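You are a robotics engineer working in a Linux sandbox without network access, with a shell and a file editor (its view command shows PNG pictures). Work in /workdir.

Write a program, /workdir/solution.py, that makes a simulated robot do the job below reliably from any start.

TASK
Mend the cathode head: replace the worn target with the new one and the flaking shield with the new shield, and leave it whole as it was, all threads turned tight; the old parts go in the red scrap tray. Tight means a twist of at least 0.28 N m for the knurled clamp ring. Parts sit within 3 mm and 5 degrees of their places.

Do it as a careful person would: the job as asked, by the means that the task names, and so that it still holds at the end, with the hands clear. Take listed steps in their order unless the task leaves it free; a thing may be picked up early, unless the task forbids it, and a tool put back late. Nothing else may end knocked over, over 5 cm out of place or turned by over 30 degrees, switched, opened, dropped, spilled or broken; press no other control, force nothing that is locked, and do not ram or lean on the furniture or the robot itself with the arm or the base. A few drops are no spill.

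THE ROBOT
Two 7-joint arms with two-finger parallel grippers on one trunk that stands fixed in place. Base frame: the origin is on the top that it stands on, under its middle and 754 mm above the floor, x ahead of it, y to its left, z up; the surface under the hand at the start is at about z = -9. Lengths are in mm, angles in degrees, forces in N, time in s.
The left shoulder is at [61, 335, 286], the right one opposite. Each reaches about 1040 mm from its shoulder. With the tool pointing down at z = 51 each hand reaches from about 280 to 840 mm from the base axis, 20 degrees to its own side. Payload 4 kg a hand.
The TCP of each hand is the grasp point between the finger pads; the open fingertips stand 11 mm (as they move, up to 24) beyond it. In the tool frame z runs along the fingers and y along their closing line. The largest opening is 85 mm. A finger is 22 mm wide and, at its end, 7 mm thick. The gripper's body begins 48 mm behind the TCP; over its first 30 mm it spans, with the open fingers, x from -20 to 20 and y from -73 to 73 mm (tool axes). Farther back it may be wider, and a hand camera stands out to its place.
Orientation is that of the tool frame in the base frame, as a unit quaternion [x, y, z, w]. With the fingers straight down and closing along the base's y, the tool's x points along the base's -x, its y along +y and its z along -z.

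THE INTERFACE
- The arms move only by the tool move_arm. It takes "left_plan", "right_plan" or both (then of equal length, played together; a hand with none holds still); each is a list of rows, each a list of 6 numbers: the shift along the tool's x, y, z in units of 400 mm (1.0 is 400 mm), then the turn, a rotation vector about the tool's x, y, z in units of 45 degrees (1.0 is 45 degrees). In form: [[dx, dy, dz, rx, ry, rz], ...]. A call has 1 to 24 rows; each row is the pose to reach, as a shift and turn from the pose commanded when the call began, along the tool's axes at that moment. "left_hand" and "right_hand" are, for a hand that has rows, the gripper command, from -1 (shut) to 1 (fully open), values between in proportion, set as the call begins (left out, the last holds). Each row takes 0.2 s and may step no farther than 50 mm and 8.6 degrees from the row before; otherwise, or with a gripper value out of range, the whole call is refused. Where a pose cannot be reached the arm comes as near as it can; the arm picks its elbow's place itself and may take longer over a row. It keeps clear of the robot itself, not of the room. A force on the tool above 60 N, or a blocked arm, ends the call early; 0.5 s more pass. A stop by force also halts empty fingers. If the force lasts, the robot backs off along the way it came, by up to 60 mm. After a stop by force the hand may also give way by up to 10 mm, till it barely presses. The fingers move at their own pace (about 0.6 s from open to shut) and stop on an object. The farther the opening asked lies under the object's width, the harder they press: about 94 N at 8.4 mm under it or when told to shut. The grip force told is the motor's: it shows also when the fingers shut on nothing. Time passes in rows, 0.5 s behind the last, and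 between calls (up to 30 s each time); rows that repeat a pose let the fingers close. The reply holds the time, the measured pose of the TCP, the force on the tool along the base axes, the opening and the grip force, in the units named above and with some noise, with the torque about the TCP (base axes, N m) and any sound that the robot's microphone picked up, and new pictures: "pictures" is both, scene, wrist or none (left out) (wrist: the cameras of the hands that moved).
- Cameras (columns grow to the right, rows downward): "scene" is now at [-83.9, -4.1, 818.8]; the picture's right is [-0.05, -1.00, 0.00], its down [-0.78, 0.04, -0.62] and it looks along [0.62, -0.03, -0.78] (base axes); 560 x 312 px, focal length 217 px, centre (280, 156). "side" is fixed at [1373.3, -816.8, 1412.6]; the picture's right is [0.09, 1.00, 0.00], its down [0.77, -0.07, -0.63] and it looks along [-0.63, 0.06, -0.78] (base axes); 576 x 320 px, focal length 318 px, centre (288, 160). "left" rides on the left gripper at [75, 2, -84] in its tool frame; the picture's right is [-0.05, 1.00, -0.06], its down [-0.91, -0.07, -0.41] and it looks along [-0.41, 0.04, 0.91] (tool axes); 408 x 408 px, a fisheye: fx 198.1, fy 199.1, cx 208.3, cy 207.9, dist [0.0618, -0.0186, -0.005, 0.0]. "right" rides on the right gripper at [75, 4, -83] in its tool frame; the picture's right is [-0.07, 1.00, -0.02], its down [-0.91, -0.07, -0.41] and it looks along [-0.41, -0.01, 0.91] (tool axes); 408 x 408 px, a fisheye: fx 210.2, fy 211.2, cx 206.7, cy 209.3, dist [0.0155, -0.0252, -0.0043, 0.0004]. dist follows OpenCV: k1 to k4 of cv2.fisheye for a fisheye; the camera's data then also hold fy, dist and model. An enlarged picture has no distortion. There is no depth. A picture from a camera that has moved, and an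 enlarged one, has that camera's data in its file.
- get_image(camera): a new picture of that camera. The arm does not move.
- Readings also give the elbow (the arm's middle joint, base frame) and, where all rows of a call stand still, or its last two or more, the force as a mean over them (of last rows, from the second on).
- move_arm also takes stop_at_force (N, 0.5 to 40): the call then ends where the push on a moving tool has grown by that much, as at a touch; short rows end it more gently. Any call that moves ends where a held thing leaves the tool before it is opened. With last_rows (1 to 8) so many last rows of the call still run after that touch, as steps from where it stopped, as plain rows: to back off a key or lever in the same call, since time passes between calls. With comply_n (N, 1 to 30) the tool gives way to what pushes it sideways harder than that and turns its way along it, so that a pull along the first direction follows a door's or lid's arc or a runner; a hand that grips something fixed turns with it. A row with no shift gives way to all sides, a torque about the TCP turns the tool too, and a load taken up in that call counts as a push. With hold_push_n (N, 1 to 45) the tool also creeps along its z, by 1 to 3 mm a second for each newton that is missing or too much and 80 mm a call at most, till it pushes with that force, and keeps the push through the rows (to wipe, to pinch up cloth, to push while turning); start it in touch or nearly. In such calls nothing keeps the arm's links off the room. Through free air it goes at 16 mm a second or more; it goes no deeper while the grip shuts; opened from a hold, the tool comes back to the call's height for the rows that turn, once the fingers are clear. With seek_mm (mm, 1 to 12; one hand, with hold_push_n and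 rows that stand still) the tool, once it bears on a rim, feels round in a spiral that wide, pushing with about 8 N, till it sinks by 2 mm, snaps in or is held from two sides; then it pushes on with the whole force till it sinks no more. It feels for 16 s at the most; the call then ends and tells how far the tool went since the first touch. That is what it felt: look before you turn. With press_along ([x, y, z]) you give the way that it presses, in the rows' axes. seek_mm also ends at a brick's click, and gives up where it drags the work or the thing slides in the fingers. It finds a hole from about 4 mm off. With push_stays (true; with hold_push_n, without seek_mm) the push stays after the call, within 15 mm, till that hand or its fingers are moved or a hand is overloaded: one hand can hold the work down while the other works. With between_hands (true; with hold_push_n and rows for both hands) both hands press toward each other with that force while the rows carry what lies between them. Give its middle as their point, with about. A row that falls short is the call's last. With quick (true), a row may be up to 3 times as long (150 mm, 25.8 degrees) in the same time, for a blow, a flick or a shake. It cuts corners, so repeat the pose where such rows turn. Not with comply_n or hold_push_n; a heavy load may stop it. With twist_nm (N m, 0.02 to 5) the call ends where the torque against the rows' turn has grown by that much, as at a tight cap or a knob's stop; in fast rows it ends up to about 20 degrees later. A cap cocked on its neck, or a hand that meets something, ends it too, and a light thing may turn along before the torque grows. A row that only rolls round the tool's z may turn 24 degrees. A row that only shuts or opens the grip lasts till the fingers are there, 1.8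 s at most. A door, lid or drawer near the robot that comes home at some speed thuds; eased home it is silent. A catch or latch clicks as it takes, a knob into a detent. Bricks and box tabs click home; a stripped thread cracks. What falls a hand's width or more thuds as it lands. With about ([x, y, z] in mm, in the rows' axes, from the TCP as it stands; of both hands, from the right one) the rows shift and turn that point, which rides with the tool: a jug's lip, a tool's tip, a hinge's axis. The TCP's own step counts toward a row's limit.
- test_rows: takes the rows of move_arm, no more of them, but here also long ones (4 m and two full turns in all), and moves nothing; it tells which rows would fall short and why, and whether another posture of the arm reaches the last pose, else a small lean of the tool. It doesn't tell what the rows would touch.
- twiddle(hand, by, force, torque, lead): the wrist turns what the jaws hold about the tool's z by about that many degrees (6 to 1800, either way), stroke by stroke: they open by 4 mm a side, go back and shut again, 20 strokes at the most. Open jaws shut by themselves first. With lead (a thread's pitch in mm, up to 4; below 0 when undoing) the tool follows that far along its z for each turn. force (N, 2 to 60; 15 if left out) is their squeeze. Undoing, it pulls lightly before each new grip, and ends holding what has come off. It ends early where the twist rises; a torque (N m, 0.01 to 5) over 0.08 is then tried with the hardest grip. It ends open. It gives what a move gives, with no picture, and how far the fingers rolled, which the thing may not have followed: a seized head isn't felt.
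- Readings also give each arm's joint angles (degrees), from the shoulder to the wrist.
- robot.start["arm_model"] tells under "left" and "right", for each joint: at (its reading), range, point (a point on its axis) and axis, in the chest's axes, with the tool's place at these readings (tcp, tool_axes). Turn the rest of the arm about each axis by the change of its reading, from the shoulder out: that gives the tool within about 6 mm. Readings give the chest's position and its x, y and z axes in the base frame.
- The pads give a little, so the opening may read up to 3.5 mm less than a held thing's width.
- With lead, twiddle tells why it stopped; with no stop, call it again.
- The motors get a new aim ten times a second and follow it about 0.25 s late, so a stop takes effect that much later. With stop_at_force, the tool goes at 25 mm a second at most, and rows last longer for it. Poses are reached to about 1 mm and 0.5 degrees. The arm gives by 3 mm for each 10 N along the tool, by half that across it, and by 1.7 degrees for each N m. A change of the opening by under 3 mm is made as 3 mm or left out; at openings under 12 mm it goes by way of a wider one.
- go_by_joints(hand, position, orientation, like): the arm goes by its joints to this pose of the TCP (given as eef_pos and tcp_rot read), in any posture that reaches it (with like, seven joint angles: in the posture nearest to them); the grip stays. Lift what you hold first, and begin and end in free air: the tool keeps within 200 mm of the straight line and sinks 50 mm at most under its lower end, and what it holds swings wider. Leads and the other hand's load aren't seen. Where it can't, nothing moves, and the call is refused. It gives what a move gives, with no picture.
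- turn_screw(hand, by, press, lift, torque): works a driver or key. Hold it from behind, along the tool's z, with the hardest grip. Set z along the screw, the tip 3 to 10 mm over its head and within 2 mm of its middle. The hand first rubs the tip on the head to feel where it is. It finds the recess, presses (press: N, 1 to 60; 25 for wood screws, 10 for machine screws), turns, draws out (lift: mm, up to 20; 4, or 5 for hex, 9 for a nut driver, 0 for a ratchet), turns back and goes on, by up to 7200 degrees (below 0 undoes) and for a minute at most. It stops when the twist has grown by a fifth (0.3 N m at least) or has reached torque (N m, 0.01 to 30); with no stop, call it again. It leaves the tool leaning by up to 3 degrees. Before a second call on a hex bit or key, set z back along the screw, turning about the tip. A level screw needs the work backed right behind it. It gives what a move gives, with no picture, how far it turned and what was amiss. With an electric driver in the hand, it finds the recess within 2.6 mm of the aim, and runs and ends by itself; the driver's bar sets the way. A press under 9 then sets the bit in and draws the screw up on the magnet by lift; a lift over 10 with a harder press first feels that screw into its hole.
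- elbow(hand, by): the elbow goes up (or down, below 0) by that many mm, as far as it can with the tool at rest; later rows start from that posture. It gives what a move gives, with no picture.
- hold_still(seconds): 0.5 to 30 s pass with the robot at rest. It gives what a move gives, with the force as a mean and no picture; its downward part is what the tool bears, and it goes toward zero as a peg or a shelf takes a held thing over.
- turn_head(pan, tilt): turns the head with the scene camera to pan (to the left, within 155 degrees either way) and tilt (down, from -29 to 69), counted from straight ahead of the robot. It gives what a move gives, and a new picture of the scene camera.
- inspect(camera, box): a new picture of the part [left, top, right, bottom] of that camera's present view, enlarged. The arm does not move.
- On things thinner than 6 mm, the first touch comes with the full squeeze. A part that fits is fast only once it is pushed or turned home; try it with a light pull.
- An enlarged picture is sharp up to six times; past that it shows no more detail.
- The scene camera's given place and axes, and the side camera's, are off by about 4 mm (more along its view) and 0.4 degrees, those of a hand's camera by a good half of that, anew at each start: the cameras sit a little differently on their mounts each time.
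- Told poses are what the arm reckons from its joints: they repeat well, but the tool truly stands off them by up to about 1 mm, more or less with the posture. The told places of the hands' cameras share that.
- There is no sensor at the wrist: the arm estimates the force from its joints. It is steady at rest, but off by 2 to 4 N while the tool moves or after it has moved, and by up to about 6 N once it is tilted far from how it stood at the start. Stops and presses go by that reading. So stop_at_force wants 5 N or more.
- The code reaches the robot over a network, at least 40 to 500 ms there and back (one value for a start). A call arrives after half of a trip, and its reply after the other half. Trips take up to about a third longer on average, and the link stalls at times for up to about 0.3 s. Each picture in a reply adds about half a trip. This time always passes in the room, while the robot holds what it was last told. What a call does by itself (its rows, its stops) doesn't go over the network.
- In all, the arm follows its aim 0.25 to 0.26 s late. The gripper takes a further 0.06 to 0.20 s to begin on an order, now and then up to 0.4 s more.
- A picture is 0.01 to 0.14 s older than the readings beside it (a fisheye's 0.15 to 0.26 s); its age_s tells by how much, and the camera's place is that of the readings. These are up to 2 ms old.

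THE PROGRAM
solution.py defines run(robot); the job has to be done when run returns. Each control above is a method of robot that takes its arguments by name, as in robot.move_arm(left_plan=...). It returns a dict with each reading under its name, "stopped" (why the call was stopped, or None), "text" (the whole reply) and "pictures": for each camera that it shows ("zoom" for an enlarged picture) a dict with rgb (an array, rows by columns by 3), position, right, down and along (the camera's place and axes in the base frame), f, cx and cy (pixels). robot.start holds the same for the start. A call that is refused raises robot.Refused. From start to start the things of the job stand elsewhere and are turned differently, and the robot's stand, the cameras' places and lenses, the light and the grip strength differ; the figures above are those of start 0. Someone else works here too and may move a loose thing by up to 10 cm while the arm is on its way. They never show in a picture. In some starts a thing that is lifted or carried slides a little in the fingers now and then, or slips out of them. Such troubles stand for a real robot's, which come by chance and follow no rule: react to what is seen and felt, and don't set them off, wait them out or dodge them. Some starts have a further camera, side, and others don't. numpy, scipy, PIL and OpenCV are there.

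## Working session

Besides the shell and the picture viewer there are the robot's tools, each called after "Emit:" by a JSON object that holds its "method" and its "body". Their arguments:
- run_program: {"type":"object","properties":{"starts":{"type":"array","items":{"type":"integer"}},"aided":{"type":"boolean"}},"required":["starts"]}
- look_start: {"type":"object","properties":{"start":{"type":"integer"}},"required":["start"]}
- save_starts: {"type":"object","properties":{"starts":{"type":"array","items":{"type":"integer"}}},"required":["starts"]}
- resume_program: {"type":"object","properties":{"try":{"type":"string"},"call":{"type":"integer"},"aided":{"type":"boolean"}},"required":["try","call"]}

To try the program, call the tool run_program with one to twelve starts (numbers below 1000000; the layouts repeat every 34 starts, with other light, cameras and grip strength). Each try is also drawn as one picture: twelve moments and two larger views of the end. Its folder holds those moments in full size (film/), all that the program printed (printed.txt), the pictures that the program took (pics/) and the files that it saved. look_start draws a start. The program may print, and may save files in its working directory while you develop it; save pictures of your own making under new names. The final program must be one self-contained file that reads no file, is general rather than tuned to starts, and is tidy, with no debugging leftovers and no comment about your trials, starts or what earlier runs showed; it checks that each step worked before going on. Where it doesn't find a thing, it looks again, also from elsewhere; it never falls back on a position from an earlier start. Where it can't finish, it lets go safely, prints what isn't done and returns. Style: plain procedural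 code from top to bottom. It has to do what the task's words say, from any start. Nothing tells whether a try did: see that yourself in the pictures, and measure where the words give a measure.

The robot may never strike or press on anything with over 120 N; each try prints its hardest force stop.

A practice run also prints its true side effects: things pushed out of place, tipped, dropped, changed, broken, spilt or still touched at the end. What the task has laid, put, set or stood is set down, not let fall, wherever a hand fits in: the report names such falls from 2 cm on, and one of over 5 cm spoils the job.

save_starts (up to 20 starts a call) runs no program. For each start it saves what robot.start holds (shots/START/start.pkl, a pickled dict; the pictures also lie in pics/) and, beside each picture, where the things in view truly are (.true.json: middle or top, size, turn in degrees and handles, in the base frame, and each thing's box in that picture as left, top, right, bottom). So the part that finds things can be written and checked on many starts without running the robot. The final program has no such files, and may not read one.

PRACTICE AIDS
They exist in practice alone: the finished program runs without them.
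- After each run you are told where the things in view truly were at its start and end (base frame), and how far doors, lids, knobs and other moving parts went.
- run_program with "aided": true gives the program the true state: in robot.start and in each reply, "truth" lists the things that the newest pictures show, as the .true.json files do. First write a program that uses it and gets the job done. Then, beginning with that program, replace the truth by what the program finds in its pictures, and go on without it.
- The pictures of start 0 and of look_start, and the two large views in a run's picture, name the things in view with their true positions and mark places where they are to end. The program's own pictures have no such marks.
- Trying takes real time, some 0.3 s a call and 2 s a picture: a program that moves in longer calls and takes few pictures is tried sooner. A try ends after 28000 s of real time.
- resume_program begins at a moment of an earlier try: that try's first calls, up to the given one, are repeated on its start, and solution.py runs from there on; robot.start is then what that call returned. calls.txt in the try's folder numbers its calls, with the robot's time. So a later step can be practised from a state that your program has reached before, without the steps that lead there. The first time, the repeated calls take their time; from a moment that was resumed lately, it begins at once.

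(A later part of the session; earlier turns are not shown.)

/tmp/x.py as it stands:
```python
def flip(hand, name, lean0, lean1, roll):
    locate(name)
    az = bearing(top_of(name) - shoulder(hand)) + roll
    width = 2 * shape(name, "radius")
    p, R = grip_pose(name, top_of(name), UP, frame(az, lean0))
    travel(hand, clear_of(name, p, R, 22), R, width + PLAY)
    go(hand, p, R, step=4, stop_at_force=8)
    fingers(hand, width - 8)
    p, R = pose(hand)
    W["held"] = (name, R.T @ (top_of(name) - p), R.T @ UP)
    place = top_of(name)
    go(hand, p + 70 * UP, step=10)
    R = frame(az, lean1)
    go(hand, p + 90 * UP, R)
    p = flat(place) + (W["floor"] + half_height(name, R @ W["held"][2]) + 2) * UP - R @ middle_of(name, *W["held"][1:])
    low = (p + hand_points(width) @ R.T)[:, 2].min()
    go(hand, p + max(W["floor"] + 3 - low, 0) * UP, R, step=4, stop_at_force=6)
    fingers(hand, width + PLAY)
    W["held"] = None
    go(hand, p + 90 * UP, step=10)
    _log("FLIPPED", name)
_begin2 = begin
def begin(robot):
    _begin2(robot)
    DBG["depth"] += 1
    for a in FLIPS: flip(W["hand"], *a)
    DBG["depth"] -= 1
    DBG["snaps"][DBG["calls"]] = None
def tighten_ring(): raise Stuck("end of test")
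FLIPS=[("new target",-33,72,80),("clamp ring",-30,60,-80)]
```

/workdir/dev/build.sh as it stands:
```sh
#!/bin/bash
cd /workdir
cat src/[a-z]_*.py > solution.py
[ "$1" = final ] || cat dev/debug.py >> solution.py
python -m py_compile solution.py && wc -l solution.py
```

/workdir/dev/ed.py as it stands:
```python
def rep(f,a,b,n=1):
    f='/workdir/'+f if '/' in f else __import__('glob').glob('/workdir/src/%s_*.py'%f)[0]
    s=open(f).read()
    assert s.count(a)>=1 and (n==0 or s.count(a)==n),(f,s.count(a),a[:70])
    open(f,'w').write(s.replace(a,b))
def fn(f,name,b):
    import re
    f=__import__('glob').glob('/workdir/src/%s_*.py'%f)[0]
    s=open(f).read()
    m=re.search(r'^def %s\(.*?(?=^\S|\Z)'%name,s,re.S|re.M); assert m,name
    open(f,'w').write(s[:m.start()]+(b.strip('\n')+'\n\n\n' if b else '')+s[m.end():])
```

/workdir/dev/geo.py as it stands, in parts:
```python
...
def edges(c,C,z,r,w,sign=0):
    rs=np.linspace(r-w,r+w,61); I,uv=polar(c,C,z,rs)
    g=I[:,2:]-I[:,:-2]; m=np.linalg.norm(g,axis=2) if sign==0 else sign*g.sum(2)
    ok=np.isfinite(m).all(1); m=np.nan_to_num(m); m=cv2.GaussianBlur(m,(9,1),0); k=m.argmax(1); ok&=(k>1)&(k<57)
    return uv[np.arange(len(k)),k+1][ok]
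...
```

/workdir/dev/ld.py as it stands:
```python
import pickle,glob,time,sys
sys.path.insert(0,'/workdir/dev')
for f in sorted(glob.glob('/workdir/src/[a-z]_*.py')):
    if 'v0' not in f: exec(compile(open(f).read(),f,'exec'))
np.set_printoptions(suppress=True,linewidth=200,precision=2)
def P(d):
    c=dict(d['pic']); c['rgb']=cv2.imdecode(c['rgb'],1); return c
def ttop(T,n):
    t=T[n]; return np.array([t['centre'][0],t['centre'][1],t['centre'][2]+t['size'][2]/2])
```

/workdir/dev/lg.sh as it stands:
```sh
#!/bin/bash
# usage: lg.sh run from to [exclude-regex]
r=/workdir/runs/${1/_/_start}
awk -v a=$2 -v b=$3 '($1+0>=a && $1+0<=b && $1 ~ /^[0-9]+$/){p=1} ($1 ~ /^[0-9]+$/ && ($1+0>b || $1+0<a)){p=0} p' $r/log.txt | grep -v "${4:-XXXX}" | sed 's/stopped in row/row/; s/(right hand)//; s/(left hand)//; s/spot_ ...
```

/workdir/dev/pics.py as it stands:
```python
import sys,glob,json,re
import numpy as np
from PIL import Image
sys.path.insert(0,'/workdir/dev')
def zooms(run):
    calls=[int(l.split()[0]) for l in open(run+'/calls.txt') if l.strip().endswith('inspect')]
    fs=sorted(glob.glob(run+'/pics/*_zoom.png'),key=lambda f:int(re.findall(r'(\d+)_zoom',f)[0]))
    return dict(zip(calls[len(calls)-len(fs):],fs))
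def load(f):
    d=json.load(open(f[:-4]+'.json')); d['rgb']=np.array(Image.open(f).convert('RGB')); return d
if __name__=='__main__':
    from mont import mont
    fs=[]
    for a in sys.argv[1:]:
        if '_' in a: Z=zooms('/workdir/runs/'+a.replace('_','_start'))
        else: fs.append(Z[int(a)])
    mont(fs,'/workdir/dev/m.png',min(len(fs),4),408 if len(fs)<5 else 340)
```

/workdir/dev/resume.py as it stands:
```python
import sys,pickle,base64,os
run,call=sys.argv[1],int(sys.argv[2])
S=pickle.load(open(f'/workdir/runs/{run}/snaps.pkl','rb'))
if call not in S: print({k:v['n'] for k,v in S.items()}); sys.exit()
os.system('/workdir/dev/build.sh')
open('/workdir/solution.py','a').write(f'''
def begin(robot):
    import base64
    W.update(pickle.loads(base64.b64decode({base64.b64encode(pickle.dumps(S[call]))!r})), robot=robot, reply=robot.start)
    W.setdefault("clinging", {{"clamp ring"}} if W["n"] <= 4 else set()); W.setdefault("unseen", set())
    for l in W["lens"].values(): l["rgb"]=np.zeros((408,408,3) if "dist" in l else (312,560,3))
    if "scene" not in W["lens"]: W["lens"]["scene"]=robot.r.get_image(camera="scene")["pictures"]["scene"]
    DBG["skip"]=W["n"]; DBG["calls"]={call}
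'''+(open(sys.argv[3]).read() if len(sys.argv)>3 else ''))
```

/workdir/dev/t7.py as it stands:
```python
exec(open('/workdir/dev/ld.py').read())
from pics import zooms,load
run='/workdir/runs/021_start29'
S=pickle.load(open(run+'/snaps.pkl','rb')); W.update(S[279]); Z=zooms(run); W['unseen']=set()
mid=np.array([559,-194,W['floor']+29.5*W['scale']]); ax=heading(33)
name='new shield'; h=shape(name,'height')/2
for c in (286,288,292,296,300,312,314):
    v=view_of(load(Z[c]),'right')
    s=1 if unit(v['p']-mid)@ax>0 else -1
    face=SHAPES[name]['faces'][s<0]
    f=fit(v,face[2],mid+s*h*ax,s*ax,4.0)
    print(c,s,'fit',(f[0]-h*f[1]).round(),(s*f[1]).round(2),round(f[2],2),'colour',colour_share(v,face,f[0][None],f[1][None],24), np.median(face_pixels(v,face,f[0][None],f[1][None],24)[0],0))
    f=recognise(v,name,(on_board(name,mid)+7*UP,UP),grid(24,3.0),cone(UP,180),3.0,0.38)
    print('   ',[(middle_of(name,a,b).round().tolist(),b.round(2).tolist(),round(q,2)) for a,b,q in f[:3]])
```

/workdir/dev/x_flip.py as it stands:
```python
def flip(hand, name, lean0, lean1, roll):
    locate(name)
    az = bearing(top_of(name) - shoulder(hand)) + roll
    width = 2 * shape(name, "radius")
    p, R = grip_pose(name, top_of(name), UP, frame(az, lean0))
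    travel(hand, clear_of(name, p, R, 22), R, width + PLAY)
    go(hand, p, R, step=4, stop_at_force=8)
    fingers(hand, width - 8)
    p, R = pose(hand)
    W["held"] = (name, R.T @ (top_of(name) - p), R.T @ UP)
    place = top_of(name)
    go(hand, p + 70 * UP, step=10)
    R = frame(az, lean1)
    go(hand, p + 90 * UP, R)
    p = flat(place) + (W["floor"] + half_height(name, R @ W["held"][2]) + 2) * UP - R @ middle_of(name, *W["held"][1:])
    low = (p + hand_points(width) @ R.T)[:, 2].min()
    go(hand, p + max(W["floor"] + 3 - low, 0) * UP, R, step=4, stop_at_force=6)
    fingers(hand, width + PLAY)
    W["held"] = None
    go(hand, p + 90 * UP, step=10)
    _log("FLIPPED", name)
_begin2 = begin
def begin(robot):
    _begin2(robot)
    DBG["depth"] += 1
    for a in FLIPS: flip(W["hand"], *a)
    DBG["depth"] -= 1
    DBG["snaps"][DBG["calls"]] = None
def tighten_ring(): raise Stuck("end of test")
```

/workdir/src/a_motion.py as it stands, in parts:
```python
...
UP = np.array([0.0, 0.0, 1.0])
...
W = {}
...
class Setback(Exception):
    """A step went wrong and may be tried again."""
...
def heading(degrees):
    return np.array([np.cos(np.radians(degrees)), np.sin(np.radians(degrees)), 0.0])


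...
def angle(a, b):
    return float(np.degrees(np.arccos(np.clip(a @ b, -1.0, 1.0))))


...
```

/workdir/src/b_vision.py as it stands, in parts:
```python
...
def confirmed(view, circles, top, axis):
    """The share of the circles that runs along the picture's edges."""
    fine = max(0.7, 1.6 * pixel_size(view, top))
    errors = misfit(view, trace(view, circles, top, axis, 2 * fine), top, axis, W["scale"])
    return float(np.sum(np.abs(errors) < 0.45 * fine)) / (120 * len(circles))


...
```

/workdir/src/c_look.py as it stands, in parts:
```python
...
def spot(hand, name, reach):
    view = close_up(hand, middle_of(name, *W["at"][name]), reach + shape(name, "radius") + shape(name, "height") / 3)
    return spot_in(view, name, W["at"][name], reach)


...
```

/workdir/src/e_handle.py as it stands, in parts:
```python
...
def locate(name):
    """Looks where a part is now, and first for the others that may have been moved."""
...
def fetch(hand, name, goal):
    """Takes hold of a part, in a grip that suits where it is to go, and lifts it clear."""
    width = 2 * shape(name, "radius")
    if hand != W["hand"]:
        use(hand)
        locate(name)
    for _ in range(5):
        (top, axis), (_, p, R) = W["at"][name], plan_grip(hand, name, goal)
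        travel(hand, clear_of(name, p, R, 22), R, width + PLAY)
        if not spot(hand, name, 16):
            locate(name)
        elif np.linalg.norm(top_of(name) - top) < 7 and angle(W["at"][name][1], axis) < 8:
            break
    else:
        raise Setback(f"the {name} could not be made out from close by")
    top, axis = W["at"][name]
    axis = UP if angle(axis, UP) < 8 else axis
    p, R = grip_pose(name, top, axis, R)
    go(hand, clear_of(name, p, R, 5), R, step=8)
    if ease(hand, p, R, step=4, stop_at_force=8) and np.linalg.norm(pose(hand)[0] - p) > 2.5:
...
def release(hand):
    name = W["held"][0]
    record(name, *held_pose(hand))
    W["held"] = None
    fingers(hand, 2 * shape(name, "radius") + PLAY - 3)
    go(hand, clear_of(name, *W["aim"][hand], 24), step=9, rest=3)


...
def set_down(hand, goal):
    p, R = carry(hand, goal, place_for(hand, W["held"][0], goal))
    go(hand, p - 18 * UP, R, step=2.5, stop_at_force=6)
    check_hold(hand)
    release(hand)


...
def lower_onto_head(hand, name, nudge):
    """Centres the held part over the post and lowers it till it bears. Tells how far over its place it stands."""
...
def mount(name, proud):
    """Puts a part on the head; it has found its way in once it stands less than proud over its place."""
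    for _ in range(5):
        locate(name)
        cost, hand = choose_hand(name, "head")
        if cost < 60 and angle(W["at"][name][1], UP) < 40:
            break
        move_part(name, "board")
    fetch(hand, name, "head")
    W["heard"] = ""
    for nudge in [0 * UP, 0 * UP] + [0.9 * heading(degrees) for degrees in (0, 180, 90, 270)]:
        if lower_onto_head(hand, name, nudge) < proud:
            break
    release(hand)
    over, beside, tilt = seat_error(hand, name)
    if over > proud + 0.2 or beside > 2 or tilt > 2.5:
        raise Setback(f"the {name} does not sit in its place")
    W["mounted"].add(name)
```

```bash
cd /workdir && W=210 dev/lg.sh 031_29 136 820 "> sight\|> fetch\|still_there\|> set_down\|> release" | sed 's/yaw.*//' | head -50
```

```text
 279 562 > mount new shield 4.00
 281 567 new shield [498.69 -143.7 47.77] 40 -> False TRUE [559.0, -194.0] [-11.0, 75.0] tilt 90 
 282 567 new shield [498.69 -143.7 47.77] 130 -> False TRUE [559.0, -194.0] [-11.0, 75.0] tilt 90 
 284 570 new shield [498.69 -143.7 48.83] 175 -> False TRUE [559.0, -194.0] [-11.0, 75.0] tilt 90 
 286 570 spot_tumbled right view new shield [498.69 -143.7 48.83] -> False TRUE [559.0, -194.0] [-11.0, 75.0] tilt 90 
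 288 582 new shield [498.69 -143.7 48.83] 175 -> False TRUE [559.0, -194.0] [-11.0, 75.0] tilt 90 
 290 582 spot_tumbled right view new shield [498.69 -143.7 48.83] -> False TRUE [559.0, -194.0] [-11.0, 75.0] tilt 90 
 292 598 new shield [498.69 -143.7 48.83] 175 -> False TRUE [559.0, -194.0] [-11.0, 75.0] tilt 90 
 295 598 spot_tumbled right view new shield [498.69 -143.7 48.83] -> False TRUE [559.0, -194.0] [-11.0, 75.0] tilt 90 
 297 613 new shield [465.38 -89.7 48.83] 175 -> False TRUE [559.0, -194.0] [-11.0, 75.0] tilt 90 
 298 613 spot_tumbled right view new shield [465.38 -89.7 48.83] -> False TRUE [559.0, -194.0] [-11.0, 75.0] tilt 90 
 300 626 new shield [465.38 -89.7 48.83] 175 -> False TRUE [559.0, -194.0] [-11.0, 75.0] tilt 90 
 301 626 spot_tumbled right view new shield [465.38 -89.7 48.83] -> False TRUE [559.0, -194.0] [-11.0, 75.0] tilt 90 
 303 634 new shield [465.38 -89.7 48.83] 175 -> False TRUE [559.0, -194.0] [-11.0, 75.0] tilt 90 
 304 634 spot_tumbled right view new shield [465.38 -89.7 48.83] -> False TRUE [559.0, -194.0] [-11.0, 75.0] tilt 90 
 306 646 new shield [698.54 -146.57 48.83] 175 -> False TRUE [559.0, -194.0] [-11.0, 75.0] tilt 90 
 306 646 spot_tumbled right view new shield [698.54 -146.57 48.83] -> False TRUE [559.0, -194.0] [-11.0, 75.0] tilt 90 
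 308 660 new shield [698.54 -146.57 48.83] 175 -> False TRUE [559.0, -194.0] [-11.0, 75.0] tilt 90 
 308 660 spot_tumbled right view new shield [698.54 -146.57 48.83] -> False TRUE [559.0, -194.0] [-11.0, 75.0] tilt 90 
 310 674 new shield [698.54 -146.57 48.83] 175 -> False TRUE [559.0, -194.0] [-11.0, 75.0] tilt 90 
 310 674 spot_tumbled right view new shield [698.54 -146.57 48.83] -> False TRUE [559.0, -194.0] [-11.0, 75.0] tilt 90 
 312 688 new shield [408.51 -322.87 48.83] 175 -> False TRUE [559.0, -194.0] [-11.0, 75.0] tilt 90 
 315 688 spot_tumbled right view new shield [408.51 -322.87 48.83] -> False TRUE [559.0, -194.0] [-11.0, 75.0] tilt 90 
 317 704 new shield [408.51 -322.87 48.83] 175 -> False TRUE [559.0, -194.0] [-11.0, 75.0] tilt 90 
 318 704 spot_tumbled right view new shield [408.51 -322.87 48.83] -> False TRUE [559.0, -194.0] [-11.0, 75.0] tilt 90 
 320 720 new shield [408.51 -322.87 48.83] 175 -> False TRUE [559.0, -194.0] [-11.0, 75.0] tilt 90 
 322 720 spot_tumbled right view new shield [408.51 -322.87 48.83] -> False TRUE [559.0, -194.0] [-11.0, 75.0] tilt 90 
 324 735 new shield [641.67 -379.74 48.83] 175 -> False TRUE [559.0, -194.0] [-11.0, 75.0] tilt 90 
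 324 735 spot_tumbled right view new shield [641.67 -379.74 48.83] -> False TRUE [559.0, -194.0] [-11.0, 75.0] tilt 90 
 326 749 new shield [641.67 -379.74 48.83] 175 -> False TRUE [559.0, -194.0] [-11.0, 75.0] tilt 90 
 326 749 spot_tumbled right view new shield [641.67 -379.74 48.83] -> False TRUE [559.0, -194.0] [-11.0, 75.0] tilt 90 
 328 768 new shield [641.67 -379.74 48.83] 175 -> False TRUE [559.0, -194.0] [-11.0, 75.0] tilt 90 
 328 768 spot_tumbled right view new shield [641.67 -379.74 48.83] -> False TRUE [559.0, -194.0] [-11.0, 75.0] tilt 90 
 330 788 new shield [522.25 143.46 48.83] 175 -> False TRUE [559.0, -194.0] [-11.0, 75.0] tilt 90 
 330 788 spot_tumbled right view new shield [522.25 143.46 48.83] -> False TRUE [559.0, -194.0] [-11.0, 75.0] tilt 90 
 332 803 new shield [522.25 143.46 48.83] 175 -> False TRUE [559.0, -194.0] [-11.0, 75.0] tilt 90 
 332 803 spot_tumbled right view new shield [522.25 143.46 48.83] -> False TRUE [559.0, -194.0] [-11.0, 75.0] tilt 90 
 334 819 new shield [522.25 143.46 48.83] 175 -> False TRUE [559.0, -194.0] [-11.0, 75.0] tilt 90 
 334 819 spot_tumbled right view new shield [522.25 143.46 48.83] -> False TRUE [559.0, -194.0] [-11.0, 75.0] tilt 90 
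 336 834 new shield [755.41 86.59 48.83] 175 -> False TRUE [559.0, -194.0] [-11.0, 75.0] tilt 90 
 339 834 spot_tumbled right view new shield [755.41 86.59 48.83] -> False TRUE [559.0, -194.0] [-11.0, 75.0] tilt 90 
 341 854 new shield [755.41 86.59 48.83] 175 -> False TRUE [559.0, -194.0] [-11.0, 75.0] tilt 90 
 344 854 spot_tumbled right view new shield [755.41 86.59 48.83] -> False TRUE [559.0, -194.0] [-11.0, 75.0] tilt 90 
 346 876 new shield [755.41 86.59 48.83] 175 -> False TRUE [559.0, -194.0] [-11.0, 75.0] tilt 90 
 349 876 spot_tumbled right view new shield [755.41 86.59 48.83] -> False TRUE [559.0, -194.0] [-11.0, 75.0] tilt 90 
 351 897 new shield [931.71 -203.44 48.83] 175 -> False TRUE [559.0, -194.0] [-11.0, 75.0] tilt 90 
 351 897 spot_tumbled right view new shield [931.71 -203.44 48.83] -> False TRUE [559.0, -194.0] [-11.0, 75.0] tilt 90 
 353 907 new shield [931.71 -203.44 48.83] 175 -> False TRUE [559.0, -194.0] [-11.0, 75.0] tilt 90 
 353 907 spot_tumbled right view new shield [931.71 -203.44 48.83] -> False TRUE [559.0, -194.0] [-11.0, 75.0] tilt 90 
 355 918 new shield [931.71 -203.44 48.83] 175 -> False TRUE [559.0, -194.0] [-11.0, 75.0] tilt 90 
```

```bash
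cd /workdir && sed -i "s#run='/workdir/runs/021_start29'#run='/workdir/runs/021_start29'; run2='/workdir/runs/031_start29'#; s#Z=zooms(run)#Z=zooms(run2)#; s#(286,288,292,296,300,312,314)#(289,290,293,294,295)#" dev/t7.py && python dev/t7.py; python dev/pics.py 031_29 289 290 293 294
```

```text
289 -1 fit [ 555. -192.   35.] [ 0.84  0.55 -0.02] 0.53 colour [0.92] [60.49 64.25 70.49]
    []
290 -1 fit [ 558. -194.   32.] [ 0.84  0.54 -0.01] 0.55 colour [0.88] [64.91 69.75 77.04]
    [([558.0, -194.0, 32.0], [0.84, 0.54, -0.01], 0.55)]
293 -1 fit [ 558. -193.   31.] [ 0.82  0.57 -0.05] 0.65 colour [0.79] [52.13 61.62 73.39]
    [([558.0, -192.0, 30.0], [0.82, 0.57, -0.04], 0.66), ([562.0, -187.0, 22.0], [-0.53, 0.14, -0.83], 0.52), ([563.0, -187.0, 22.0], [0.64, 0.7, -0.31], 0.4)]
294 -1 fit [ 559. -193.   30.] [ 0.82  0.57 -0.04] 0.52 colour [0.75] [67.72 80.83 94.73]
    [([559.0, -193.0, 31.0], [0.83, 0.56, -0.04], 0.55), ([559.0, -199.0, 38.0], [-0.58, 0.11, -0.81], 0.4)]
295 -1 fit [ 559. -193.   31.] [ 0.83  0.56 -0.04] 0.53 colour [0.75] [64.44 78.12 93.07]
    [([559.0, -194.0, 31.0], [0.83, 0.56, -0.04], 0.56), ([559.0, -200.0, 38.0], [-0.59, 0.11, -0.8], 0.41)]
```

View /workdir/dev/m.png

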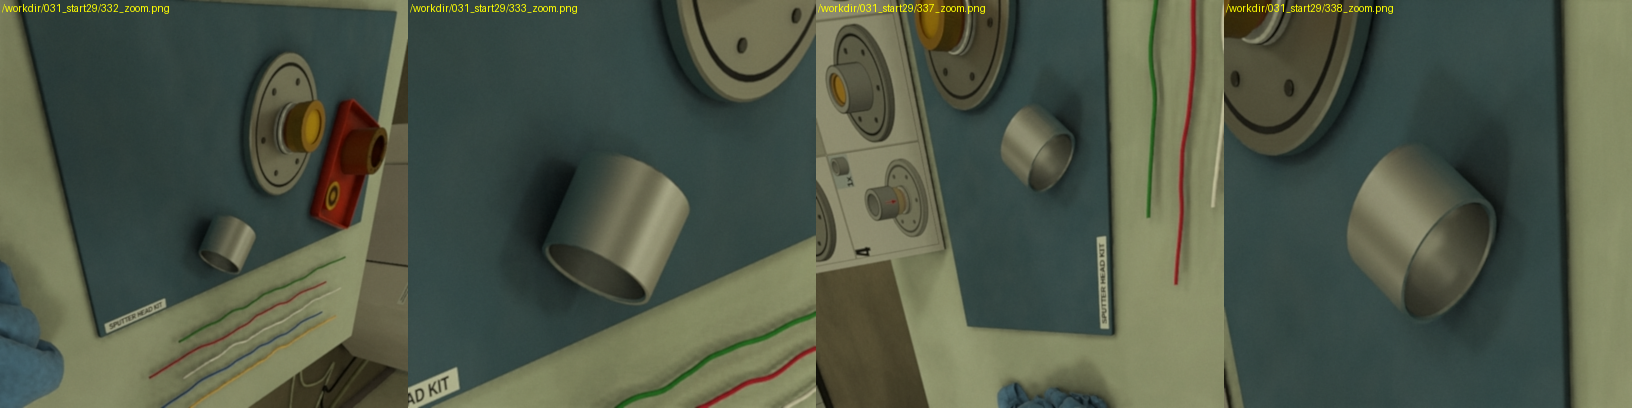

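```bash
cd /workdir && cat > /tmp/e8.py <<'E'
import sys; sys.path.insert(0,'/workdir/dev')
from ed import *
rep('b','''"""The share of the circles that runs along the picture's edges."""''','''"""The share of the circles that runs along the picture's edges; of a part's far rim only half can be seen."""''')
rep('b','/ (120 * len(circles))','/ sum(60 if circle[1] > 10 else 120 for circle in circles)')
E
python /tmp/e8.py && python dev/resume.py 021_start29 279
```

```text
1445 solution.py
```

Emit:
{"method": "resume_program", "body": {"try": "021_start29", "call": 279, "aided": true}}

```text
start 29: the program ran to its end; ended at 3598 s after 827 calls; force stops 0; side effects: none; picture: runs/032_start29/film.png
truly, at the start (base frame, mm): cathode head middle [726.0, -120.0, 23.0], turned -6.0 degrees; new target middle [471.0, -220.0, 6.0], turned -28.0 degrees; knurled clamp ring middle [726.0, -120.0, 46.0], turned -6.0 degrees; new shield middle [493.0, -137.0, 24.0], turned 40.0 degrees; worn target middle [726.0, -120.0, 49.0], turned -6.0 degrees; flaking shield middle [726.0, -120.0, 40.0], turned -6.0 degrees; scrap tray top [889.0, -234.0, 4.0], turned 54.0 degrees; sputter leaflet middle [779.0, 115.0, 130.0], turned -15.0 degrees; sputter head kit board middle [696.0, -142.0, -4.0], turned -14.0 degrees; blue lab t-shirt middle [190.0, -76.0, 36.0], its own corners (two of the hem, then the upper outer ends) [[283.0, -90.0, -4.0], [176.0, -92.0, -6.0], [299.0, 30.0, 4.0], [243.0, -150.0, -7.0]], the middle of its top edge [91.0, -18.0, -3.0], 12% lying open
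truly, at the end (base frame, mm): cathode head middle [727.0, -120.0, 23.0], turned -6.0 degrees; new target middle [728.0, -120.0, 49.0], turned -45.0 degrees; knurled clamp ring middle [727.0, -120.0, 46.0], turned 150.0 degrees; new shield middle [559.0, -194.0, 32.0], turned 123.0 degrees; worn target middle [845.0, -256.0, 10.0], turned -18.0 degrees; flaking shield middle [916.0, -218.0, 29.0], turned -16.0 degrees; scrap tray top [889.0, -235.0, 4.0], turned 55.0 degrees
Trying again: the new shield could not be made out from close by
Trying again: the new shield could not be made out from close by
Trying again: the new shield could not be made out from close by
Trying again: the new shield could not be made out from close by
Trying again: the new shield could not be made out from close by
Trying again: the new shield could not be made out from close by
Stopped because the new shield could not be made out from close by. Not done: putting the new shield on; pressing the new shield home; a last look at the flaking shield; a last look at the worn target
```

```bash
cd /workdir && W=190 dev/lg.sh 032_29 136 820 "> sight\|> fetch\|still_there\|> set_down\|> release" | sed 's/yaw.*//; s/TRUE .559.0, -194.0.*//' | head -40
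```

```text
 279 562 > mount new shield 4.00
 281 567 new shield [498.69 -143.7 47.77] 40 -> False 
 282 567 new shield [498.69 -143.7 47.77] 130 -> False 
 284 570 new shield [498.69 -143.7 48.83] 175 -> False 
 286 570 spot_tumbled right view new shield [498.69 -143.7 48.83] -> False 
 288 584 new shield [498.69 -143.7 48.83] 175 -> False 
 291 584 spot_tumbled right view new shield [498.69 -143.7 48.83] -> False 
 293 602 new shield [498.69 -143.7 48.83] 175 -> False 
 295 602 spot_tumbled right view new shield [498.69 -143.7 48.83] -> True [558.74 -193.33 30.51][0.83 0.56 -0.04] q [0.75] 
 295 602 plan_grip left new shield head -> (235.18,[566.45 -187.44 34.85],R(az33,lean23.2)) 
 295 602 plan_grip right new shield head -> (221.07,[569.78 -185.5 34.4 ],R(az33,lean31.3)) 
 295 602 > move_part new shield board
 295 602 plan_grip left new shield board -> (22.18,[566.45 -187.44 34.85],R(az33,lean23.2)) 
 295 602 plan_grip right new shield board -> (13.27,[569.78 -185.5 34.4 ],R(az33,lean31.3)) 
 295 602 plan_grip right new shield board -> (13.27,[569.78 -185.5 34.4 ],R(az33,lean31.3)) 
 300 639 move {'right_han': '0.80'} [566.8, -181.7, 108.3] R(az33,lean31.2) F [0.7, 2.2, -0.8] T 0.29 w 76.2 g 0.0 
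 301 640 new shield [578.73 -179.74 29.58] 16 -> False 
 303 644 new shield [578.73 -179.74 29.58] 40 -> False 
 304 644 new shield [578.73 -179.74 29.58] 130 -> False 
 306 646 new shield [578.73 -179.74 48.83] 175 -> False 
 309 646 spot_tumbled right view new shield [578.73 -179.74 48.83] -> False 
 311 662 new shield [578.73 -179.74 48.83] 175 -> False 
 314 662 spot_tumbled right view new shield [578.73 -179.74 48.83] -> False 
 316 681 new shield [578.73 -179.74 48.83] 175 -> False 
 317 681 spot_tumbled right view new shield [578.73 -179.74 48.83] -> True [558.33 -193.65 30.89][0.82 0.56 -0.03] q [0.76] 
 317 681 plan_grip right new shield board -> (13.01,[569.62 -185.67 34.84],R(az34,lean31.6)) 
 322 715 move {'right_han': '0.80'} [566.9, -182.6, 108.3] R(az33,lean31.5) F [0.5, 2.3, -0.1] T 0.34 w 76.2 g 0.1 
 323 716 new shield [578.29 -180. 30.13] 16 -> False 
 325 719 new shield [578.29 -180. 30.13] 40 -> False 
 326 719 new shield [578.29 -180. 30.13] 130 -> False 
 328 722 new shield [578.29 -180. 48.83] 175 -> False 
 331 722 spot_tumbled right view new shield [578.29 -180. 48.83] -> False 
 333 738 new shield [578.29 -180. 48.83] 175 -> False 
 336 738 spot_tumbled right view new shield [578.29 -180. 48.83] -> False 
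 338 758 new shield [578.29 -180. 48.83] 175 -> False 
 340 758 spot_tumbled right view new shield [578.29 -180. 48.83] -> True [558.81 -193.17 29.95][0.83 0.56 -0.03] q [0.72] 
 340 758 plan_grip right new shield board -> (13.09,[570.04 -185.3 33.88],R(az33,lean31.5)) 
 345 793 move {'right_han': '0.80'} [567.0, -182.5, 107.3] R(az33,lean31.5) F [0.8, 2.0, -1.1] T 0.12 w 76.2 g 0.1 
 346 794 new shield [578.84 -179.63 29.13] 16 -> False 
 348 797 new shield [578.84 -179.63 29.13] 40 -> False 
```

```bash
cd /workdir && cat > /tmp/e9.py <<'E'
import sys; sys.path.insert(0,'/workdir/dev')
from ed import *
rep('e','''        if not spot(hand, name, 16):
            locate(name)
''','''        if not spot(hand, name, 16) and angle(axis, UP) < 18:
            locate(name)
''')
E
python /tmp/e9.py && python dev/resume.py 021_start29 279
```

```text
1445 solution.py
```

Emit:
{"method": "resume_program", "body": {"try": "021_start29", "call": 279, "aided": true}}

```text
start 29: the program ran to its end; ended at 741 s after 72 calls; force stops 0; side effects: none; picture: runs/033_start29/film.png
truly, at the start (base frame, mm): cathode head middle [726.0, -120.0, 23.0], turned -6.0 degrees; new target middle [471.0, -220.0, 6.0], turned -28.0 degrees; knurled clamp ring middle [726.0, -120.0, 46.0], turned -6.0 degrees; new shield middle [493.0, -137.0, 24.0], turned 40.0 degrees; worn target middle [726.0, -120.0, 49.0], turned -6.0 degrees; flaking shield middle [726.0, -120.0, 40.0], turned -6.0 degrees; scrap tray top [889.0, -234.0, 4.0], turned 54.0 degrees; sputter leaflet middle [779.0, 115.0, 130.0], turned -15.0 degrees; sputter head kit board middle [696.0, -142.0, -4.0], turned -14.0 degrees; blue lab t-shirt middle [190.0, -76.0, 36.0], its own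 corners (two of the hem, then the upper outer ends) [[283.0, -90.0, -4.0], [176.0, -92.0, -6.0], [299.0, 30.0, 4.0], [243.0, -150.0, -7.0]], the middle of its top edge [91.0, -18.0, -3.0], 12% lying open
truly, at the end (base frame, mm): cathode head middle [727.0, -120.0, 23.0], turned -6.0 degrees; new target middle [727.0, -120.0, 49.0], turned -45.0 degrees; knurled clamp ring middle [727.0, -120.0, 46.0], turned 150.0 degrees; new shield middle [727.0, -120.0, 41.0], turned 50.0 degrees; worn target middle [845.0, -256.0, 10.0], turned -18.0 degrees; flaking shield middle [917.0, -218.0, 29.0], turned -16.0 degrees; scrap tray top [889.0, -235.0, 4.0], turned 55.0 degrees
The new parts are on and the old ones in the tray. The clamp ring bore 0.70 N m.
```

```bash
cd /workdir && W=190 dev/lg.sh 033_29 296 820 "> sight\|> fetch\|still_there\|> set_down\|> release\|plan_grip" | sed 's/yaw.*//; s/TRUE .559.0, -194.0.*//' | head -24
```

```text
 300 643 move {'right_han': '0.80'} [567.3, -182.3, 108.2] R(az33,lean31.3) F [0.7, 1.3, -0.7] T 0.24 w 76.2 g 0.2 
 301 644 new shield [578.63 -179.78 29.63] 16 -> False 
 303 646 move {'stop_at_f': '8'} [570.1, -185.6, 34.4] R(az33,lean31.3) F [1.2, 2.1, -0.3] T 0.16 w 76.2 g 0.1 
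 304 650 move {'right_han': '0.32'} [570.4, -185.6, 34.5] R(az33,lean31.3) F [1.3, 2.3, -0.5] T 0.18 w 63.3 g 39.0 
 306 653 measure_hold right -> True (new shield,[10.73 0.02 -4.02],[0.86 0.01 -0.5 ]) q [0.77] w 63.3
 308 659 measure_hold right -> True (new shield,[10.24 -0.11 -3.62],[0.86 0.01 -0.51]) q [0.76] w 63.3
 309 659 move {'stop_at_f': '6'} [566.5, -161.3, 40.1] R(az19,lean55.3) F [-0.6, 1.0, -0.1] T 0.01 w 63.3 g 38.9 row 9 : FORCE
 310 662 move {'right_han': '0.73'} [565.4, -160.9, 40.0] R(az19,lean55.2) F [-1.0, 0.5, -0.1] T 0.09 w 74.0 g 0.1 
 313 671 new shield [569.17 -160.29 50.58] 40 -> True [566.33 -161.25 45.07] tilt 1.2 q [1.0] TRUE [567.0, -161.0] [0.0, 48.0] tilt 0 
 315 677 new shield [566.33 -161.25 45.07] 16 -> True [566.82 -160.66 49.02] tilt 0.4 q [0.97] TRUE [567.0, -161.0] [0.0, 48.0] tilt 0 
 317 679 move {'stop_at_f': '8'} [566.7, -160.7, 41.1] R(az19,lean0.7) F [0.5, 1.8, -0.5] T 0.2 w 77.3 g 0.0 
 318 681 move {'right_han': '0.32'} [567.0, -160.7, 41.6] R(az19,lean0.4) F [-0.5, 1.8, 0.3] T 0.13 w 63.3 g 45.0 
 320 684 measure_hold right -> True (new shield,[-0.16 -0.27 -7.79],[-0.01 0.01 -1. ]) q [0.76] w 63.3
 322 689 measure_hold right -> True (new shield,[0.42 0.28 -7.8 ],[-0.01 0.01 -1. ]) q [0.72] w 63.3
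 323 689 head [726.83 -120.52 15.71] 12 -> True [727.09 -120.02 15.64] tilt 0.2 q [0.77] TRUE [727.0, -120.0] [0.0, 45.0] tilt 0 
 326 693 move {'stop_at_f': '6'} [726.6, -120.0, 65.2] R(az17,lean0.8) F [0.8, 1.3, -2.0] T 0.23 w 63.3 g 45.0 
 327 699 move {'stop_at_f': '6'} [726.8, -119.8, 57.8] R(az17,lean0.7) F [0.3, 1.6, 0.8] T 0.15 w 63.3 g 44.4 row 9 : FORCE
 327 701 lower_onto_head right new shield [0. 0. 0.] -> 1.47 
 328 701 move {'right_han': '0.73'} [726.8, -119.8, 57.6] R(az18,lean0.7) F [0.5, 1.7, 0.2] T 0.14 w 73.3 g 0.0 
 330 705 head [727.09 -120.02 15.64] 14 -> True [726.83 -119.82 15.66] tilt 0.2 q [0.79] TRUE [727.0, -120.0] [0.0, 45.0] tilt 0 
 330 705 seat_error right new shield -> (1.12,0.19,0.28) 
 330 705 > snap_shield
 331 705 head [726.83 -119.82 15.66] 12 -> True [726.83 -119.94 15.63] tilt 0.2 q [0.79] TRUE [727.0, -120.0] [0.0, 45.0] tilt 0 
 333 708 head [726.83 -119.94 15.63] 14 -> True [726.81 -119.86 15.76] tilt 0.2 q [0.79] TRUE [727.0, -120.0] [0.0, 45.0] tilt 0 
```

```bash
cd /workdir && cat > /tmp/e10.py <<'E'
import sys; sys.path.insert(0,'/workdir/dev')
from ed import *
rep('e','''    W["heard"] = ""
    for nudge in [0 * UP, 0 * UP] + [0.9 * heading(degrees) for degrees in (0, 180, 90, 270)]:
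        if lower_onto_head(hand, name, nudge) < proud:
            break
    release(hand)
''','''    for nudge in [0 * UP, 0 * UP] + [0.9 * heading(degrees) for degrees in (0, 120, 240)]:
        over = lower_onto_head(hand, name, nudge)
        if over < proud:
            break
    if over > proud + 2.5:
        set_down(hand, "board")
        raise Setback(f"the {name} did not find its way onto the head")
    release(hand)
''')
E
python /tmp/e10.py; (cat dev/x_flip.py; echo 'FLIPS=[("new target",-35,88,60),("clamp ring",-35,92,-60)]') > /tmp/x.py;  python dev/resume.py 028_start42 136 /tmp/x.py
```

```text
1448 solution.py
```

Emit:
{"method": "resume_program", "body": {"try": "028_start42", "call": 136, "aided": true}}

```text
start 42: the program ran to its end; ended at 376 s after 63 calls; force stops 0; side effects: none; picture: runs/034_start42/film.png
truly, at the start (base frame, mm): cathode head middle [712.0, 74.0, 22.0], turned -8.0 degrees; new target middle [662.0, -48.0, 6.0], turned -128.0 degrees; knurled clamp ring middle [712.0, 74.0, 46.0], turned -8.0 degrees; new shield middle [482.0, -78.0, 24.0], turned 153.0 degrees; worn target middle [712.0, 74.0, 48.0], turned -8.0 degrees; flaking shield middle [712.0, 74.0, 39.0], turned -8.0 degrees; scrap tray top [899.0, -11.0, 4.0], turned -180.0 degrees; blue lab t-shirt middle [184.0, -39.0, 35.0], its own corners (two of the hem, then the upper outer ends) [[278.0, -29.0, -5.0], [174.0, -58.0, -7.0], [263.0, 91.0, 3.0], [254.0, -97.0, -7.0]], the middle of its top edge [73.0, -8.0, -4.0], 12% lying open; sputter leaflet middle [710.0, 300.0, 126.0], turned 0.0 degrees
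truly, at the end (base frame, mm): cathode head middle [711.0, 74.0, 22.0], turned -8.0 degrees; new target middle [712.0, 74.0, 48.0], turned -120.0 degrees; knurled clamp ring middle [711.0, 74.0, 49.0], turned -138.0 degrees; new shield middle [480.0, -76.0, 24.0], turned 153.0 degrees; worn target middle [850.0, 4.0, 10.0], turned -24.0 degrees; flaking shield middle [936.0, -22.0, 28.0], turned -10.0 degrees; scrap tray top [899.0, -11.0, 4.0], turned -180.0 degrees
Stopped because end of test. Not done: tightening the clamp ring; putting the new shield on; pressing the new shield home; a last look at the flaking shield; a last look at the worn target
```

```bash
cd /workdir && W=170 dev/lg.sh 034_42 136 920 "> sight\|plan_grip\|> fetch\|still_there\| move {\|> set_down\|> release\|[0-9] -> False\| head .7" | sed 's/yaw.*//' | head -50
```

```text
 138 266 new target [664.86 -46.06 14.32] 40 -> True [662.06 -47.86 10.54] tilt 0.4 q [1.0] TRUE [662.0, -48.0] [0.0, 11.0] tilt 0 
 146 288 FLIPPED new target
 148 293 clamp ring [560.07 25.51 22.47] 40 -> True [560.94 24.58 19.23] tilt 0.9 q [1.0] TRUE [562.0, 25.0] [0.0, 23.0] tilt 0 
 156 311 FLIPPED clamp ring
 156 311 > mount new target 1.00
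 158 315 new target [662.06 -47.86 10.54] 40 -> True [664.92 -58.04 11.32] tilt 0.4 q [1.0] TRUE [666.0, -58.0] [0.0, 11.0] tilt 0 
 160 321 new target [664.92 -58.04 11.32] 16 -> True [665.5 -57.59 10.94] tilt 0.2 q [1.0] TRUE [666.0, -58.0] [0.0, 11.0] tilt 0 
 165 326 measure_hold left -> True (new target,[-0.35 0.04 14.31],[0.01 0. -1. ]) q [0.93] w 40.3
 169 331 measure_hold left -> True (new target,[-0.46 0.04 17.19],[0.02 -0. -1. ]) q [0.88] w 40.3
 171 333 measure_hold left -> True (new target,[-0.34 0.2 16.89],[0.02 -0. -1. ]) q [0.86] w 40.3
 175 338 lower_onto_head left new target [0. 0. 0.] -> -0.43 
 178 340 seat_error left new target -> (-0.31,0.40,0.45) 
 178 340 > mount clamp ring 5.00
 181 344 clamp ring [560.94 24.58 19.23] 130 -> True [528.26 112.84 18.72] tilt 0.6 q [1.0] TRUE [529.0, 112.0] [0.0, 23.0] tilt 0 
 183 349 clamp ring [528.26 112.84 18.72] 16 -> True [528.91 111.93 22.65] tilt 0.3 q [1.0] TRUE [529.0, 112.0] [0.0, 23.0] tilt 0 
 188 356 measure_hold left -> True (clamp ring,[0.06 0.1 2.94],[0.01 -0. -1. ]) q [0.9] w 53.3
 190 360 measure_hold left -> True (clamp ring,[-0.29 0.18 2.89],[0. -0. -1.]) q [0.9] w 53.3
 194 367 lower_onto_head left clamp ring [0. 0. 0.] -> 3.93 
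 197 370 seat_error left clamp ring -> (3.58,0.24,0.43) 
Stopped because end of test. Not done: tightening the clamp ring; putting the new shield on; pressing the new shield home; a last look at the flaking shield; a last look 
 199 376 END cpu 5
```

```bash
cd /workdir && ls runs | tail -3 && grep -n "did not find its way" src/e_handle.py && W=170 dev/lg.sh 034_42 138 157 "> sight\|plan_grip" | sed 's/yaw.*//' | head -30; sed -n 1,22p runs/034_start42/joints.txt | cut -c1-150
```

```text
032_start29
033_start29
034_start42
267:        raise Setback(f"the {name} did not find its way onto the head")
 138 266 new target [664.86 -46.06 14.32] 40 -> True [662.06 -47.86 10.54] tilt 0.4 q [1.0] TRUE [662.0, -48.0] [0.0, 11.0] tilt 0 
 140 270 move {'stop_at_f': '8'} [671.0, -42.6, 29.1] R(az23,lean25.9) F [-1.1, -1.8, 1.2] T -0.08 w 54.0 g 0.0 
 141 273 move {'left_hand': '-0.23'} [672.4, -41.7, 31.5] R(az23,lean26.0) F [-2.0, 1.3, 3.8] T -0.01 w 29.5 g 0.9 
 142 274 move {} [670.2, -42.1, 42.9] R(az23,lean25.8) F [-0.6, -0.6, -0.8] T -0.11 w 32.4 g 0.0 row 2 : the held thing left the tool; the commanded pose is now the measu
 144 280 move {'stop_at_f': '6'} [641.5, -64.6, 48.8] R(az28,lean87.8) F [-0.5, 1.1, -0.1] T -0.41 w 32.4 g 0.1 row 23 : FORCE
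 145 285 move {'left_hand': '0.26'} [641.5, -64.7, 48.8] R(az28,lean87.8) F [0.6, 1.1, -3.0] T -0.38 w 53.6 g 0.0 
 146 288 FLIPPED new target
 148 293 clamp ring [560.07 25.51 22.47] 40 -> True [560.94 24.58 19.23] tilt 0.9 q [1.0] TRUE [562.0, 25.0] [0.0, 23.0] tilt 0 
 150 297 move {'stop_at_f': '8'} [561.7, 18.9, 22.2] R(az-92,lean35.3) F [0.6, -1.9, -2.0] T -0.04 w 66.2 g 0.1 
 151 300 move {'left_hand': '0.07'} [562.0, 18.6, 23.3] R(az-92,lean35.2) F [2.5, -2.6, 1.0] T 0.04 w 45.7 g 0.3 
 153 303 move {} [570.6, 17.5, 131.4] R(az-93,lean68.3) F [0.1, -0.7, -3.3] T -0.18 w 45.7 g 0.0 row 18 : the arm was blocked (forearm on something outside); the commande
 154 307 move {'stop_at_f': '6'} [575.3, 19.7, 139.1] R(az-95,lean70.0) F [-2.6, -0.9, -2.8] T 0.22 w 45.7 g 0.1 row 4 : the arm was blocked (forearm on something outside
 155 309 move {'left_hand': '0.57'} [574.9, 19.4, 139.1] R(az-95,lean69.9) F [-2.2, -1.0, -3.1] T 0.23 w 66.2 g 0.1 
 156 311 FLIPPED clamp ring
 156 311 > mount new target 1.00
137 left [24.6, 36.2, -17.8, 43.9, 11.0, 93.6, -5.2] [562.4, 19.0, 380.9] [287.0, 231.9, 627.0] 
139 left [19.4, 82.7, -17.2, 9.0, -8.7, 93.3, -45.8] [671.2, -42.6, 58.2] [455.0, 197.1, 340.8] 
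140 left [19.1, 83.4, -17.0, 12.6, -8.6, 89.1, -44.4] [671.0, -42.6, 29.1] [457.1, 199.0, 336.0] 
141 left [19.0, 83.5, -17.0, 12.0, -8.6, 89.6, -44.7] [672.4, -41.7, 31.5] [457.1, 199.0, 335.2] 
142 left [18.5, 80.5, -17.1, 17.2, -8.6, 86.9, -44.6] [670.2, -42.1, 42.9] [455.0, 203.9, 357.0] 
143 left [79.9, 90.1, 59.1, 62.0, 34.9, 53.7, -122.6] [672.6, -41.9, 121.5] [142.1, -83.0, 279.9] 
144 left [80.5, 97.1, 56.4, 53.7, 31.7, 60.9, -124.6] [641.5, -64.6, 48.8] [136.9, -79.9, 229.2] 
145 left [80.5, 97.1, 56.4, 53.7, 31.7, 60.9, -124.6] [641.5, -64.7, 48.8] [136.9, -79.9, 229.2] 
146 left [82.7, 90.2, 57.7, 60.3, 33.3, 58.1, -121.6] [639.3, -66.3, 114.8] [121.1, -86.0, 279.1] 
147 left [33.9, 35.9, 7.1, 42.6, -4.1, 105.4, 2.8] [517.6, 51.7, 380.7] [268.0, 197.0, 626.0] 
149 left [45.5, 71.7, 3.8, 36.9, 22.0, 95.9, 45.5] [561.9, 18.4, 64.7] [344.0, 48.9, 418.0] 
150 left [45.5, 75.0, 3.7, 37.3, 21.8, 92.6, 44.0] [561.7, 18.9, 22.2] [348.8, 43.9, 394.1] 
151 left [45.5, 75.0, 3.7, 37.1, 21.8, 92.7, 44.0] [562.0, 18.6, 23.3] [349.2, 44.0, 395.1] 
152 left [45.4, 69.7, 3.8, 35.8, 22.3, 98.6, 46.9] [562.9, 19.3, 94.2] [341.1, 53.1, 431.0] 
153 left [-29.1, 76.9, -61.5, 91.0, -17.4, 32.6, 111.3] [570.6, 17.5, 131.4] [413.2, 536.0, 387.0] 
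154 left [-30.0, 78.0, -63.1, 90.6, -16.9, 32.9, 112.9] [575.3, 19.7, 139.1] [411.1, 543.0, 379.1] 
155 left [-29.9, 77.9, -63.0, 90.5, -16.9, 33.1, 112.6] [574.9, 19.4, 139.1] [411.1, 541.9, 380.1] 
156 left [-33.0, 80.6, -62.2, 92.9, -15.5, 32.5, 115.2] [561.8, 40.8, 113.7] [402.0, 563.1, 359.9] 
157 left [27.3, 36.1, -10.8, 43.6, 6.1, 93.9, -2.7] [560.6, 17.2, 378.8] [282.1, 221.9, 627.0] 
159 left [31.3, 75.0, -7.7, 21.2, 7.1, 84.2, -1.3] [663.3, -58.3, 54.3] [409.9, 123.9, 396.1] 
161 left [31.2, 76.1, -7.6, 21.7, 7.1, 82.5, -1.3] [664.3, -58.5, 36.9] [412.0, 123.0, 387.9] 
162 left [31.1, 76.8, -7.6, 22.5, 7.1, 81.1, -1.2] [665.4, -56.7, 24.3] [413.9, 123.0, 383.0] 
```

```bash
cd /workdir && python - <<'E'
s=open('dev/x_flip.py').read()
s=s.replace('''    locate(name)
    az =''','''    locate(name)
    fetch(hand, name, "board"); set_down(hand, "board")
    locate(name)
    az =''')
open('dev/x_flip.py','w').write(s)
E
(cat dev/x_flip.py; echo 'FLIPS=[("clamp ring",-35,88,0),("new target",-35,84,0)]') > /tmp/x.py;  python dev/resume.py 028_start42 136 /tmp/x.py
```

```text
1448 solution.py
```

Emit:
{"method": "resume_program", "body": {"try": "028_start42", "call": 136, "aided": true}}

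```text
start 42: the program ran to its end; ended at 438 s after 98 calls; force stops 0; side effects: none; picture: runs/035_start42/film.png
truly, at the start (base frame, mm): cathode head middle [712.0, 74.0, 22.0], turned -8.0 degrees; new target middle [662.0, -48.0, 6.0], turned -128.0 degrees; knurled clamp ring middle [712.0, 74.0, 46.0], turned -8.0 degrees; new shield middle [482.0, -78.0, 24.0], turned 153.0 degrees; worn target middle [712.0, 74.0, 48.0], turned -8.0 degrees; flaking shield middle [712.0, 74.0, 39.0], turned -8.0 degrees; scrap tray top [899.0, -11.0, 4.0], turned -180.0 degrees; blue lab t-shirt middle [184.0, -39.0, 35.0], its own corners (two of the hem, then the upper outer ends) [[278.0, -29.0, -5.0], [174.0, -58.0, -7.0], [263.0, 91.0, 3.0], [254.0, -97.0, -7.0]], the middle of its top edge [73.0, -8.0, -4.0], 12% lying open; sputter leaflet middle [710.0, 300.0, 126.0], turned 0.0 degrees
truly, at the end (base frame, mm): cathode head middle [712.0, 74.0, 22.0], turned -8.0 degrees; new target middle [712.0, 74.0, 48.0], turned -107.0 degrees; knurled clamp ring middle [712.0, 74.0, 49.0], turned -132.0 degrees; new shield middle [482.0, -78.0, 24.0], turned 153.0 degrees; worn target middle [850.0, 4.0, 10.0], turned -24.0 degrees; flaking shield middle [936.0, -22.0, 28.0], turned -10.0 degrees; scrap tray top [899.0, -11.0, 4.0], turned -180.0 degrees
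Stopped because end of test. Not done: tightening the clamp ring; putting the new shield on; pressing the new shield home; a last look at the flaking shield; a last look at the worn target
```

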